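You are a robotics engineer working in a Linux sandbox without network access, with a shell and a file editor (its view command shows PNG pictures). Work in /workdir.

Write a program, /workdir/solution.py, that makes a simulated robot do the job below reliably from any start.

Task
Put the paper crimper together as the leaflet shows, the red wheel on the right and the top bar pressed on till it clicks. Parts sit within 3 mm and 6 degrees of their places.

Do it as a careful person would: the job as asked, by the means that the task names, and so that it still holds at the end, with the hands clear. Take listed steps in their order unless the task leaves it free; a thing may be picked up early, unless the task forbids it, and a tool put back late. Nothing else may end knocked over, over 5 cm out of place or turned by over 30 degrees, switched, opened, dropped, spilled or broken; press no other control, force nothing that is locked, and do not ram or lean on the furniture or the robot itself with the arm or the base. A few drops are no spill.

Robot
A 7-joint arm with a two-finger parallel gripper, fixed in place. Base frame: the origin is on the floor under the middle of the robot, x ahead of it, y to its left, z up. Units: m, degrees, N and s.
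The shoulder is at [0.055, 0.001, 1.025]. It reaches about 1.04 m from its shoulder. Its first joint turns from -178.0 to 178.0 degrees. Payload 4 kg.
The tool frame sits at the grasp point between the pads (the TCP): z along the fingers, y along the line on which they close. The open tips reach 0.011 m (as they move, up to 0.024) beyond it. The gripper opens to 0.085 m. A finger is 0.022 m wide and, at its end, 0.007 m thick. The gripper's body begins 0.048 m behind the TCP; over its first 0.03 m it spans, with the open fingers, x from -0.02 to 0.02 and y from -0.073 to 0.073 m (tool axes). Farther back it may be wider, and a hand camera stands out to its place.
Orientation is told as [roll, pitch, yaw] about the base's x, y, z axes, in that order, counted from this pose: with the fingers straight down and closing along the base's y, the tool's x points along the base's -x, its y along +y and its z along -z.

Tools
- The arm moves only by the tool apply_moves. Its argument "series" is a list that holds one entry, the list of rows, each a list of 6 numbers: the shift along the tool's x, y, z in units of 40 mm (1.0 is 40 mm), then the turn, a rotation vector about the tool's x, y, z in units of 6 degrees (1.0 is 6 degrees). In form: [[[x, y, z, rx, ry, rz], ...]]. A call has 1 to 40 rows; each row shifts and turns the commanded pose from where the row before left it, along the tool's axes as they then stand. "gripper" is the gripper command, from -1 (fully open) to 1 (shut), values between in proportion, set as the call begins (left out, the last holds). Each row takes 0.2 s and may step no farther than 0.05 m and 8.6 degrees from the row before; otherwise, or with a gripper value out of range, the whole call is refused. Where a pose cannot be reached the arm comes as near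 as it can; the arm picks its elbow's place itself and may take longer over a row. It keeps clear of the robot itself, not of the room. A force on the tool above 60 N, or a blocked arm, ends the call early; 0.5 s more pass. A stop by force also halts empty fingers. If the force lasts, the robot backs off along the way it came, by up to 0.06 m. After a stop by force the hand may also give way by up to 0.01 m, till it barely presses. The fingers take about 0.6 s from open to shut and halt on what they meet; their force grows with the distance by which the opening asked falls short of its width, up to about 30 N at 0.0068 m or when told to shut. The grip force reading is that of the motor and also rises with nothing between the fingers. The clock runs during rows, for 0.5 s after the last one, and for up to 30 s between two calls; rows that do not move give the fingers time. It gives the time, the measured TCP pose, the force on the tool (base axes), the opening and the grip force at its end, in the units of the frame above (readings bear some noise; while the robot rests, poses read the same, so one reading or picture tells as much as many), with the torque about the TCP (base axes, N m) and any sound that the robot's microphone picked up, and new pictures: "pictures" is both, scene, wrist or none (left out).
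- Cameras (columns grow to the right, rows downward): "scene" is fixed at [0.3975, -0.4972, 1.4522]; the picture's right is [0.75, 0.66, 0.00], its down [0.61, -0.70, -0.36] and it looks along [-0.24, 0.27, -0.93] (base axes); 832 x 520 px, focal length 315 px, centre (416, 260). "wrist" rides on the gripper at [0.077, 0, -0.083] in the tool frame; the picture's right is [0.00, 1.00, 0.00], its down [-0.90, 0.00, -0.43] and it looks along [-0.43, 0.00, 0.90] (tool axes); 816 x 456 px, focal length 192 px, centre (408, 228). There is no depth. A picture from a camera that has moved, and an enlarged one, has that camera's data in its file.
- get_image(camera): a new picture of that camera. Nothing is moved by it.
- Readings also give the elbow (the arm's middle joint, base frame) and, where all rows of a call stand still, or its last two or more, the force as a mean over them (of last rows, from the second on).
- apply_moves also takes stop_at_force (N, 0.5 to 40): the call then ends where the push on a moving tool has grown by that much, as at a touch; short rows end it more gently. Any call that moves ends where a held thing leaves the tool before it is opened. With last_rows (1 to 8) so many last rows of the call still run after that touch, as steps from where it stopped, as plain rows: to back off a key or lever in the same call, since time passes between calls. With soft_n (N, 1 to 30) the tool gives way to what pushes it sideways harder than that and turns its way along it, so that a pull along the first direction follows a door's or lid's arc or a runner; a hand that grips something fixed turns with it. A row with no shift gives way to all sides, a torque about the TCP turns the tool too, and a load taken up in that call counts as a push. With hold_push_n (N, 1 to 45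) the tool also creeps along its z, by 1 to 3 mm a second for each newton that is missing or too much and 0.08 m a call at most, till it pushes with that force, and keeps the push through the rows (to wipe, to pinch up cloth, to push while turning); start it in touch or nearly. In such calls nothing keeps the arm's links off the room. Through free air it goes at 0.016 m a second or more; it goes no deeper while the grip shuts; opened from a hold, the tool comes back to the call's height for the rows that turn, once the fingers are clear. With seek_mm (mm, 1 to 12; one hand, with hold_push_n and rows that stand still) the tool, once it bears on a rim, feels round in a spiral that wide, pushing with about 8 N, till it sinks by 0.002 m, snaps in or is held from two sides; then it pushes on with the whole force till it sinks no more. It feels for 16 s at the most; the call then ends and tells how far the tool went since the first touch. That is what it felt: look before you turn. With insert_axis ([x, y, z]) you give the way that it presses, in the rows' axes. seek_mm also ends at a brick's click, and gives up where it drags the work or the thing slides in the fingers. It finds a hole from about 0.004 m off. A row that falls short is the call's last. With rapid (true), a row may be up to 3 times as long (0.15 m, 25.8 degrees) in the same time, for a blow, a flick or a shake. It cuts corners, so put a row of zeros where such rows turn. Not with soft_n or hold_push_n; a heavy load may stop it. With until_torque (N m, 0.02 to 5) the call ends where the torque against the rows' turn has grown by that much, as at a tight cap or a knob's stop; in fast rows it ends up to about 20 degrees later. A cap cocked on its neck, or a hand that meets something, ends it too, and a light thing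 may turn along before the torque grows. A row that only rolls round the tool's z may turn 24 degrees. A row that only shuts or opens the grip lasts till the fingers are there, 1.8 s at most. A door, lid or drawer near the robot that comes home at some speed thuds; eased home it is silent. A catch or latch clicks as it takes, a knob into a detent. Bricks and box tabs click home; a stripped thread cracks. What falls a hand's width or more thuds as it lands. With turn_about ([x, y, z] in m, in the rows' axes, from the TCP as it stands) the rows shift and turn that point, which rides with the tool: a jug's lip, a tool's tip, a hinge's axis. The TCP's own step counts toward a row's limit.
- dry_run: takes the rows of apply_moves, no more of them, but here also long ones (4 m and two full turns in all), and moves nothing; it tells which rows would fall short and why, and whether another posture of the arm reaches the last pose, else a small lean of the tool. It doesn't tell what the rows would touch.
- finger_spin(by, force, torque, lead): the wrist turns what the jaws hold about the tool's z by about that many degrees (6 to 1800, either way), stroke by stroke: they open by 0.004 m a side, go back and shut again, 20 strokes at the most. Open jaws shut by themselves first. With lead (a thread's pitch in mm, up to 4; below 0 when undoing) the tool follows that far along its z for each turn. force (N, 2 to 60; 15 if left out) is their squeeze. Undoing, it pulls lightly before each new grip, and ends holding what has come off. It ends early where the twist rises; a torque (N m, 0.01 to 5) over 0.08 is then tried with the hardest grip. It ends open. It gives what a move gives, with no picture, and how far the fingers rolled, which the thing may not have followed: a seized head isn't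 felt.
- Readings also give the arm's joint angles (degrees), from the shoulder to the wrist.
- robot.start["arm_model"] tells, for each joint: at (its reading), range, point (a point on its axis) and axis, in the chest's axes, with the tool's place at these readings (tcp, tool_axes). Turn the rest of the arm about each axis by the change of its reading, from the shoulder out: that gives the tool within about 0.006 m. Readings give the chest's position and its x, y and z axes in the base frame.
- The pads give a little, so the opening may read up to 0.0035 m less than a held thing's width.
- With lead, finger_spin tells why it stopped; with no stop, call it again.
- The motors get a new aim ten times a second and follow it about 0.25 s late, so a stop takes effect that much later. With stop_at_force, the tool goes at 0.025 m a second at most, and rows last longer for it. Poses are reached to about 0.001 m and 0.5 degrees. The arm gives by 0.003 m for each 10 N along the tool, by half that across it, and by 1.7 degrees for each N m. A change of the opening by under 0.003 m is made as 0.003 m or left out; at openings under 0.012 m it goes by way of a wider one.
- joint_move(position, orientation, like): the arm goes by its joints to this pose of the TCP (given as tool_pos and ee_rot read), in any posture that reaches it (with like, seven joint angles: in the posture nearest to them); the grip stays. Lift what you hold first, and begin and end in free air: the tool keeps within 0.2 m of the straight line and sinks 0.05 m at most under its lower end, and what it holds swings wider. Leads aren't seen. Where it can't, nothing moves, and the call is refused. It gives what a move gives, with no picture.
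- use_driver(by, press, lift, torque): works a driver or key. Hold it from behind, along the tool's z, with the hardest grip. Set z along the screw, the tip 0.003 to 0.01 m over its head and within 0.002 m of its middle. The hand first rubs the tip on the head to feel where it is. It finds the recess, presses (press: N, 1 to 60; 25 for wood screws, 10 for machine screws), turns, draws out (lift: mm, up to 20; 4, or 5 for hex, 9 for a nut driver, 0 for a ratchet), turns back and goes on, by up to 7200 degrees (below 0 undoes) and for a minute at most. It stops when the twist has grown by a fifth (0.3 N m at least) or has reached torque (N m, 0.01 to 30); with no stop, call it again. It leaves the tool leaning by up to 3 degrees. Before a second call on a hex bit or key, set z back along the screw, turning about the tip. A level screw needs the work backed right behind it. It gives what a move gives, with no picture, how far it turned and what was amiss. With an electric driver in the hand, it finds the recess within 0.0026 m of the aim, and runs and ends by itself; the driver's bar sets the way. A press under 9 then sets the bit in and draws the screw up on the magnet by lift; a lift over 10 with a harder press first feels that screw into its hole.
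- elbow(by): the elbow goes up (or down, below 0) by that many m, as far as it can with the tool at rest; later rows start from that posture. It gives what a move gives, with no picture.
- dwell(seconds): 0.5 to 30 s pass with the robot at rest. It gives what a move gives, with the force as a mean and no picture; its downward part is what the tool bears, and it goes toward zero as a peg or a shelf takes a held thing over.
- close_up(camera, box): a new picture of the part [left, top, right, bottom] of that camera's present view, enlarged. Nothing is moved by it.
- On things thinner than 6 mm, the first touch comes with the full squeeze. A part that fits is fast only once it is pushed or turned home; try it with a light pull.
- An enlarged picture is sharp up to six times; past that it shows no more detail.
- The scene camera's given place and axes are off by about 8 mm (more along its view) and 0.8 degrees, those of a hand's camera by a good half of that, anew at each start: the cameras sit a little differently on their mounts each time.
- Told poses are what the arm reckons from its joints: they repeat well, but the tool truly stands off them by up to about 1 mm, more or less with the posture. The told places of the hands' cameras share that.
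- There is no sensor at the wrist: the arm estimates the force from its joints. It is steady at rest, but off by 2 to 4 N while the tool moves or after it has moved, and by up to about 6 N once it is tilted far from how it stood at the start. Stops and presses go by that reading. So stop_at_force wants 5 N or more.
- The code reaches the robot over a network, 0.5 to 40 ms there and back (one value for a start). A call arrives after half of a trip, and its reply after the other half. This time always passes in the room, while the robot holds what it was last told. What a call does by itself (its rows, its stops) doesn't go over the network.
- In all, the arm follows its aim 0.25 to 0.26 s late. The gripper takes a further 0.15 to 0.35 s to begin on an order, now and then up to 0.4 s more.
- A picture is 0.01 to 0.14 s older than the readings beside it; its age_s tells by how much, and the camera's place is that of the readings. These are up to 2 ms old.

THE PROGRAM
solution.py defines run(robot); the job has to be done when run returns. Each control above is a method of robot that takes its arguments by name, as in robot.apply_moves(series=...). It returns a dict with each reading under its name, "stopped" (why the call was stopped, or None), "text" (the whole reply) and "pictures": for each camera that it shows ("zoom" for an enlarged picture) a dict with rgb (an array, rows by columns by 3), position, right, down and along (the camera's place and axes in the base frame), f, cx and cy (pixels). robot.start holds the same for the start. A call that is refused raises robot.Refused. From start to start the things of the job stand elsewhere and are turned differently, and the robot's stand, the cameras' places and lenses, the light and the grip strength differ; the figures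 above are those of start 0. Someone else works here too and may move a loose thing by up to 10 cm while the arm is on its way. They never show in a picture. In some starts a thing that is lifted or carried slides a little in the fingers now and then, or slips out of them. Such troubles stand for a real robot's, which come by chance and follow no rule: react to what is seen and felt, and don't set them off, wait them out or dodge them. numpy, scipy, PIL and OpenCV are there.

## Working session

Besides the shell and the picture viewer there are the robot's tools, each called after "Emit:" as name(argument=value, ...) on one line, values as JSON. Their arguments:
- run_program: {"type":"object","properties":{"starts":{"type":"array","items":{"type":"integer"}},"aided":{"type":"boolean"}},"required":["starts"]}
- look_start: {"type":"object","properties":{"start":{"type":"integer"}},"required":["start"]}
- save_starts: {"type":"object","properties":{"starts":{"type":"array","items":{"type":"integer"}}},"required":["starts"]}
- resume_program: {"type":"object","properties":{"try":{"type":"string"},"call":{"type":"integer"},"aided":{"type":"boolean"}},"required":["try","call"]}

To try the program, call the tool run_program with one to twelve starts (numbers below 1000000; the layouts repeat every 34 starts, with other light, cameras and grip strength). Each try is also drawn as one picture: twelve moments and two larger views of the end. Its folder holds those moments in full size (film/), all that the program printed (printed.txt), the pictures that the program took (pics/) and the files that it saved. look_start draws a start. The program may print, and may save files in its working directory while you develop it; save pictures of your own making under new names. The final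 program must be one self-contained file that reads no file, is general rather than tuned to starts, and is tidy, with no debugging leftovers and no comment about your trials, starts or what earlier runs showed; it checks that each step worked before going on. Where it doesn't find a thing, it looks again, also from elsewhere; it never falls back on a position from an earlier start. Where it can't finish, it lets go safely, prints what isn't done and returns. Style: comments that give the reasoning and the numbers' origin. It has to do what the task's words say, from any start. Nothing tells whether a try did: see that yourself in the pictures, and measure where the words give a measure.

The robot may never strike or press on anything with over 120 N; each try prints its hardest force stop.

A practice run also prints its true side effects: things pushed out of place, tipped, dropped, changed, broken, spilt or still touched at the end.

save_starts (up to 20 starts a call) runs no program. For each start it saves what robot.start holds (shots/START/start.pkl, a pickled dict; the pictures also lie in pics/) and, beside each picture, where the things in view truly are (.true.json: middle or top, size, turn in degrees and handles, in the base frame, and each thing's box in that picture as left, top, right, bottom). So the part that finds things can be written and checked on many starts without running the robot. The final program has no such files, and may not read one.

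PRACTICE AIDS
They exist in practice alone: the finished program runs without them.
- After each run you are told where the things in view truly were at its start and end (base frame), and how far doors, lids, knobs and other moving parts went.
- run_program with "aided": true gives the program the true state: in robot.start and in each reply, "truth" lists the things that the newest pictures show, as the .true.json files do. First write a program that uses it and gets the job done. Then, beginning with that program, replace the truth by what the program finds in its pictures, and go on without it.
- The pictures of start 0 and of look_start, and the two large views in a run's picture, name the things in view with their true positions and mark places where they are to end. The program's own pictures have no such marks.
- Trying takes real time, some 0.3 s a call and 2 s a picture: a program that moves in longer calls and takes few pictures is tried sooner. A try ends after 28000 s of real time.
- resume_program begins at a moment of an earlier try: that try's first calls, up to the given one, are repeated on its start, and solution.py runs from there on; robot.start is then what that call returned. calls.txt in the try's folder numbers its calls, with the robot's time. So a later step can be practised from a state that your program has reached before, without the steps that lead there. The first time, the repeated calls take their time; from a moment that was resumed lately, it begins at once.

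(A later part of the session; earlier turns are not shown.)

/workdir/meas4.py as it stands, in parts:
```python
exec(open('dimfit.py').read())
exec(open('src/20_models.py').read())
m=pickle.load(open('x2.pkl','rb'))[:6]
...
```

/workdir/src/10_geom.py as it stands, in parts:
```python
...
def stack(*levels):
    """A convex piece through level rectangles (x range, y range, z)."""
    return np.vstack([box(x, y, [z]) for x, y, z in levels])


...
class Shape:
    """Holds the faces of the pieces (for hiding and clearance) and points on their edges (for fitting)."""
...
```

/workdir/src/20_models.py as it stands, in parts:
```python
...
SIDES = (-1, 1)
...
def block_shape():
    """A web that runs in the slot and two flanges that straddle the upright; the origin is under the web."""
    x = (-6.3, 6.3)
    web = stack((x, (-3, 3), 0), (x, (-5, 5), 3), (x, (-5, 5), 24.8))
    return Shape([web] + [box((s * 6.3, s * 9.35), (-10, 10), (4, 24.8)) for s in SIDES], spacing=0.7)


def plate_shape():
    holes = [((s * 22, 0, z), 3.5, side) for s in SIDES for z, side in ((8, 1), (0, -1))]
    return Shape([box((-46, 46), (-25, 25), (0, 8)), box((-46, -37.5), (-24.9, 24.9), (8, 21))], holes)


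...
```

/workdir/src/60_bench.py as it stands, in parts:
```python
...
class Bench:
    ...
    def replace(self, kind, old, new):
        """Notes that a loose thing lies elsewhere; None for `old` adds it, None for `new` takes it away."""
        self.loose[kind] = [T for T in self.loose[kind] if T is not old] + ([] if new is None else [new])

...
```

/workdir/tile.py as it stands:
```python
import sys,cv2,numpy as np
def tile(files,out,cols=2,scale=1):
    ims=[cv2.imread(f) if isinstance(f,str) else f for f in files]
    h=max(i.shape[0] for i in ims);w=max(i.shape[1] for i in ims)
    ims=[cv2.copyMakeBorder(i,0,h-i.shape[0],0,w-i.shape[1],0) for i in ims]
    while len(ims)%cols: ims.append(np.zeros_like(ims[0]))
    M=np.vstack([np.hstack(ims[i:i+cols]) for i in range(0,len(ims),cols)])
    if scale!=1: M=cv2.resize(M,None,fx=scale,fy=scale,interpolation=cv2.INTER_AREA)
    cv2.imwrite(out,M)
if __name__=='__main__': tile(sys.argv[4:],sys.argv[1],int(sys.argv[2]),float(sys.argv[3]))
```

View /workdir/start0/pics/000_scene.png

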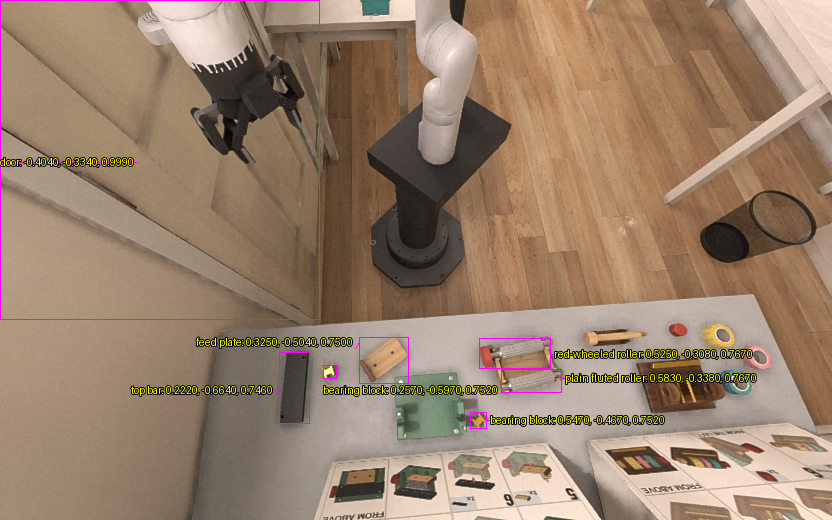

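```bash
cd /workdir; python - <<'E'
import re
s=open('src/20_models.py').read()
old=s[s.index('    x = (-6.3, 6.3)\n'):s.index('def plate_shape')]
new='''    x = (-6.3, 6.3)
    pieces = [stack((x, (-3.7, 3.7), 0), (x, (-5, 5), 1.3), (x, (-5, 5), 24.9))]
    for s in SIDES:
        flange = s * np.array([6.3, 9.4])
        pieces.append(stack((flange + (1.5 * s, 0), (-10, 10), 4.1), (flange, (-10, 10), 5.9), (flange, (-10, 10), 24.9)))
    return Shape(pieces, spacing=0.7)


'''
s=s.replace(old,new)
open('src/20_models.py','w').write(s)
E
ls runs | tail -5; ls runs/011_start2 runs/011_start7; cut -c1-200 runs/011_start2/log.txt | grep -v "  move" ; cut -c1-230 runs/011_start7/log.txt | tail -22
```

```text
010_start7
010_start8
010_start9
011_start2
011_start7
runs/011_start2:
calls.txt
d01_stock.jpg
d02_stock.jpg
d03_refind.jpg
d04_refind.jpg
d05_hold.jpg
d06_seated.jpg
d07_refind.jpg
d08_refind.jpg
d09_hold.jpg
d10_hold.jpg
d11_hold.jpg
d12_hold.jpg
d13_seated.jpg
d14_refind.jpg
d15_refind.jpg
d16_hold.jpg
d17_hold.jpg
d18_hold.jpg
d19_hold.jpg
d20_hold.jpg
film
film.png
log.txt
pics
printed.txt
solution.py

runs/011_start7:
calls.txt
d01_stock.jpg
d02_stock.jpg
d03_refind.jpg
d04_refind.jpg
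film
film.png
log.txt
pics
printed.txt
solution.py
[23s c4] frame [488.98 361.67 739.74] -44.95241878368892 mount [-3.05 -5.68 -8.12] [ 0.51 -0.28  0.27]
[31s c13] stock [('red-w', '[-195.8  -35.2   27.3][ 0.   0.  -8.7]'), ('plain', '[-188.1   28.6   26.8][ -0.   -0.  171.9]'), ('rolle', '[-192.3   -5.5   -0.3][ -0.   -0.  172.3]'), ('feed ', '[ 222.7
[31s c13] TAKE red-wheeled roller [-195.8  -35.2   27.3][ 0.   0.  -8.7] cost 5 pitch 0 w 0.024 gap 0.04
[46s c13] refind red-wheeled roller e0.60 c0.89 s0.97 [-196.2  -34.2   26.8][ 0.   0.  -7.1] 3
[50s c14] refind red-wheeled roller e0.57 c0.89 s0.91 [-196.3  -33.6   27.2][ 0.   0.  -7.2] 4
[56s c17] hold e0.60 c0.89 s0.81 [ -1.   -0.1 102.4][-0.1  0.4 -0.3] tries 60 slid [-0.64 -0.07  0.85] [-0.01  0.48 -0.11] frame [-0.6   0.18  0.04] 0.02 5
[64s c17] PUT [-0.6  0.2 34.2][ 0. -0.  0.] short 0.6
[68s c17] seated True [-0.3  0.8 34.4][0.2 0.6 0.3] e 0.68 6
[68s c18] TAKE plain roller [-188.1   28.6   26.8][ -0.   -0.  171.9] cost 27 pitch 0 w 0.024 gap 0.032
[71s c18] refind plain roller e0.36 c0.94 s0.98 [-188.3   28.5   26.7][ -0.   -0.  171.3] 7
[75s c18] refind plain roller e0.42 c0.93 s0.98 [-188.5   28.6   27. ][ -0.   -0.  171.8] 8
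[84s c22] hold e0.60 c0.78 s0.97 [  0.1  -0.  100.2][0.1 0.5 0.5] tries 60 slid [-0.1   0.06 -1.23] [0.02 0.64 0.39] frame [ 0.11 -0.13 -0.05] -0.01 9
[98s c26] hold e0.62 c0.89 s0.93 [ -0.6  -0.5 106.1][  0.1   1.6 179.3] tries 60 slid [0.84 0.44 5.6 ] [ 0.    1.23 -0.19] frame [-0.57  0.1  -0.09] -0.03 10
[104s c30] hold e0.66 c0.92 s0.92 [ 0.4 -0.6 95.1][ -0.1  -1.4 179.4] tries 60 slid [-1.22  0.15 -4.92] [-0.09 -1.51 -0.31] frame [-0.11  0.21  0.18] -0.0 11
[109s c33] hold e0.67 c0.91 s0.92 [ -0.9   0.  101. ][  -0.1    0.1 -179.9] tries 60 slid [ 0.65  0.14 -0.  ] [-0.04 -0.07  0.11] frame [-0.68  0.11 -0.03] -0.02 12
[116s c33] PUT [-0.7  0.1 58.2][ -0.   0. 180.] short -0.8
[119s c34] seated True [-0.5  0.1 56.6][  0.2   0.5 179.9] e 0.61 13
[119s c34] TAKE bearing block [ 105.5 -141.7    0.1][  -0.     0.  -160.6] cost 4 pitch 0 w 0.0187 gap 0.035
[123s c34] refind bearing block e0.93 c0.95 s1.00 [ 105.1 -141.1    1.4][  -0.     0.  -160.5] 14
[126s c34] refind bearing block e0.93 c0.95 s1.00 [ 104.9 -140.7    1.1][  -0.     0.  -160.5] 15
[133s c38] hold e0.69 c0.94 s1.00 [-56.8   0.1  93.4][ -7.2  -0.3 179.7] tries 60 slid [ 0.05 -0.06 -2.63] [-7.24 -0.16 -0.29] frame [-0.02  0.04 -0.22] -0.05 16
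[138s c41] hold e0.69 c0.96 s1.00 [-56.1   0.2  96.1][ -0.3  -0.1 179.6] tries 60 slid [0.12 0.06 0.21] [-0.01 -0.15 -0.1 ] frame [-0.13  0.03 -0.04] -0.0 17
[144s c41] PUT [-56.1   0.   63.2][  0.  -0. 180.] short 8.7
[146s c41] hold e0.72 c0.98 s1.00 [-55.2   0.2  96.1][  -0.3    0.3 -179.9] tries 1 slid [-0.06 -0.15 -0.38] [-0.25 -0.03 -0.05] frame [-0.08  0.34 -0.13] -0.04 18
[150s c41] PUT [-56.1   0.4  63.1][  0.  -0. 180.] short 8.9
[152s c41] hold e0.74 c0.94 s0.89 [-55.7   2.4  98. ][   1.5   -1.1 -179.8] tries 1 slid [-0.05 -0.86  1.01] [ 1.43 -0.83  0.17] frame [ 0.12  0.1  -0.2 ] -0.02 19
[156s c41] PUT [-55.9   0.1  63. ][  0.  -0. 180.] short 8.4
[158s c41] hold e0.72 c0.94 s0.89 [-56.2   0.1  97.6][   0.3   -0.3 -179.8] tries 1 slid [ 0.09  0.09 -0.08] [-0.05 -0.36  0.12] frame [-0.05  0.15 -0.25] -0.0 20
[162s c41] PUT [-56.    0.2  63. ][  0.  -0. 180.] short 6.1
[163s c42] SETBACK the part does not go in
[163s c42] END
[6s c1]   move None [ 537.6  300.4 1049.9][  -0.1   -0.1 -147.4] gap 85.2 F [0.0, 0.5, -0.2] j [32 36  0 54  0 89  1]  
[12s c3]   move True [-56.4 -27.5 161.3][   0.1   25.  -173.3] gap 85.2 F [0.0, -0.1, -0.2] j [ 58  51  23  62   8  67 -85]  
[16s c3]   move True [ -1.8 -31.7 173.6][   0.1    4.9 -103.4] gap 85.2 F [-0.3, 0.6, 0.9] j [29 48 -6 57  5 70 -2]  
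[19s c3]   move True [ 47.8 -50.5 161.2][  0.3  25.1 -33.1] gap 85.2 F [0.7, 1.2, 0.4] j [  1  54 -34  60   3  67  80]  
[21s c3]   move None [ 48.  -50.3 161.9][ -0.2  25.1 -33.4] gap 85.2 F [1.1, 0.7, 0.8] j [ 10  51 -12  59 -17  69  91]  
[21s c4] frame [631.38 362.83 741.42] -45.167163523187476 mount [-2.03 -1.18  2.06] [ 0.36 -0.17  0.22]
[25s c4]   move True [-129.4 -109.9  260.4][ -0.   10.  -89.9] gap 85.2 F [0.5, 0.3, 0.8] j [47 28  7 79 -4 63  5]  
[28s c4]   move True [ 129.8 -110.3  259.9][ -0.   10.  -89.9] gap 85.2 F [0.8, -0.2, 0.1] j [ 20  38   8  62 -10  72  34]  
[28s c11] stock [('red-w', '[-223.6  -63.3   27. ][ 0.   0.  26.3]'), ('plain', '[-252.3   -6.1   26.6][  -0.    -0.  -152.9]'), ('rolle', '[-237.6  -35.1   -0. ][  -0.    -0.  -153.5]'), ('feed ', '[ 233.3 -129.     0. ][ 0.  -0.
[28s c11] ASIDE top bar [164.6 -21.4   0.3][  -0.   -0. -169.]
[28s c12] TAKE top bar [164.6 -21.4   0.3][  -0.   -0. -169.] cost 2 pitch 0 w 0.044 gap 0.06
[42s c12]   move True [163.9 -21.4  83.8][   0.1    0.1 -168.8] gap 60.0 F [1.8, 0.5, 0.1] j [ 23  71  21  25 -20  86 -48]  
[42s c13] refind top bar e0.77 c1.00 s1.00 [165.8 -21.1   0.1][  -0.   -0. -169.] 3
[44s c13]   move True [165.8 -21.2  54.2][   0.1    0.1 -168.8] gap 60.5 F [1.1, 1.3, 0.4] j [ 24  72  23  27 -22  82 -47]  
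[46s c13]   move True [165.3 -20.6  23.9][   0.1    0.1 -168.8] gap 60.0 F [1.3, 0.9, 1.2] j [ 24  74  23  29 -22  79 -47]  
[46s c13] refind top bar e0.84 c0.95 s1.00 [166.  -21.    0.2][  -0.   -0. -169.] 4
[48s c13]   move None [165.4 -20.7  24.2][   0.1    0.2 -168.8] gap 43.9 F [0.9, 1.2, 1.4] j [ 24  74  23  29 -22  79 -47]  
[49s c13]   move False [165.7 -20.3  78.2][  -0.     0.2 -168.9] gap 33.1 F [0.7, 0.7, 2.5] j [ 23  71  23  25 -22  85 -48] stopped in row 6: the held thing left the tool; the commanded pose is now the measured one 
[49s c13] SETBACK the part was not lifted
[49s c13] END
```

```bash
cd /workdir; R=runs/011_start2; python tile.py v/a.jpg 2 1 $R/d05_hold.jpg $R/d10_hold.jpg $R/d11_hold.jpg $R/d13_seated.jpg $R/d17_hold.jpg $R/d20_hold.jpg; R=runs/011_start7; python tile.py v/b.jpg 2 1 $R/d01_stock.jpg $R/d02_stock.jpg $R/d03_refind.jpg $R/d04_refind.jpg; cat $R/calls.txt | tail -8 | cut -c1-300; grep -h "PUT\|short\|move False" runs/011_start2/log.txt | cut -c1-260
```

```text
14 28.5 s close_up
15 42.1 s apply_moves
16 42.1 s close_up
17 43.8 s apply_moves
18 45.9 s apply_moves
19 45.9 s close_up
20 47.6 s apply_moves
21 49.0 s apply_moves
[64s c17] PUT [-0.6  0.2 34.2][ 0. -0.  0.] short 0.6
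[116s c33] PUT [-0.7  0.1 58.2][ -0.   0. 180.] short -0.8
[144s c41]   move False [-56.3   4.6 110.8][  0.1  -7.2 -89.7] gap 18.9 F [1.1, -0.7, -1.4] j [47 50  2 67 -2 71  1] stopped in row 7: the force on the tool changed by as much as was asked; the commanded pose now lies on the row's line, as far along as the too
[144s c41] PUT [-56.1   0.   63.2][  0.  -0. 180.] short 8.7
[150s c41]   move False [-56.1   4.3 111.3][  0.6  -7.3 -89.8] gap 18.9 F [1.4, 0.6, -3.1] j [47 50  2 67 -1 71  0] stopped in row 7: the force on the tool changed by as much as was asked; the commanded pose now lies on the row's line, as far along as the tool
[150s c41] PUT [-56.1   0.4  63.1][  0.  -0. 180.] short 8.9
[156s c41]   move False [-56.3   3.3 109.8][  1.2  -5.7 -89.7] gap 18.9 F [0.2, -0.6, -3.1] j [48 48  2 69  0 68  0] stopped in row 8: the force on the tool changed by as much as was asked; the commanded pose now lies on the row's line, as far along as the too
[156s c41] PUT [-55.9   0.1  63. ][  0.  -0. 180.] short 8.4
[162s c41]   move False [-57.1   3.3 107.5][  1.7  -5.7 -90.1] gap 18.9 F [0.1, 1.9, -6.3] j [48 49  2 70  0 68 -1] stopped in row 8: the force on the tool changed by as much as was asked; the commanded pose now lies on the row's line, as far along as the tool
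[162s c41] PUT [-56.    0.2  63. ][  0.  -0. 180.] short 6.1
```

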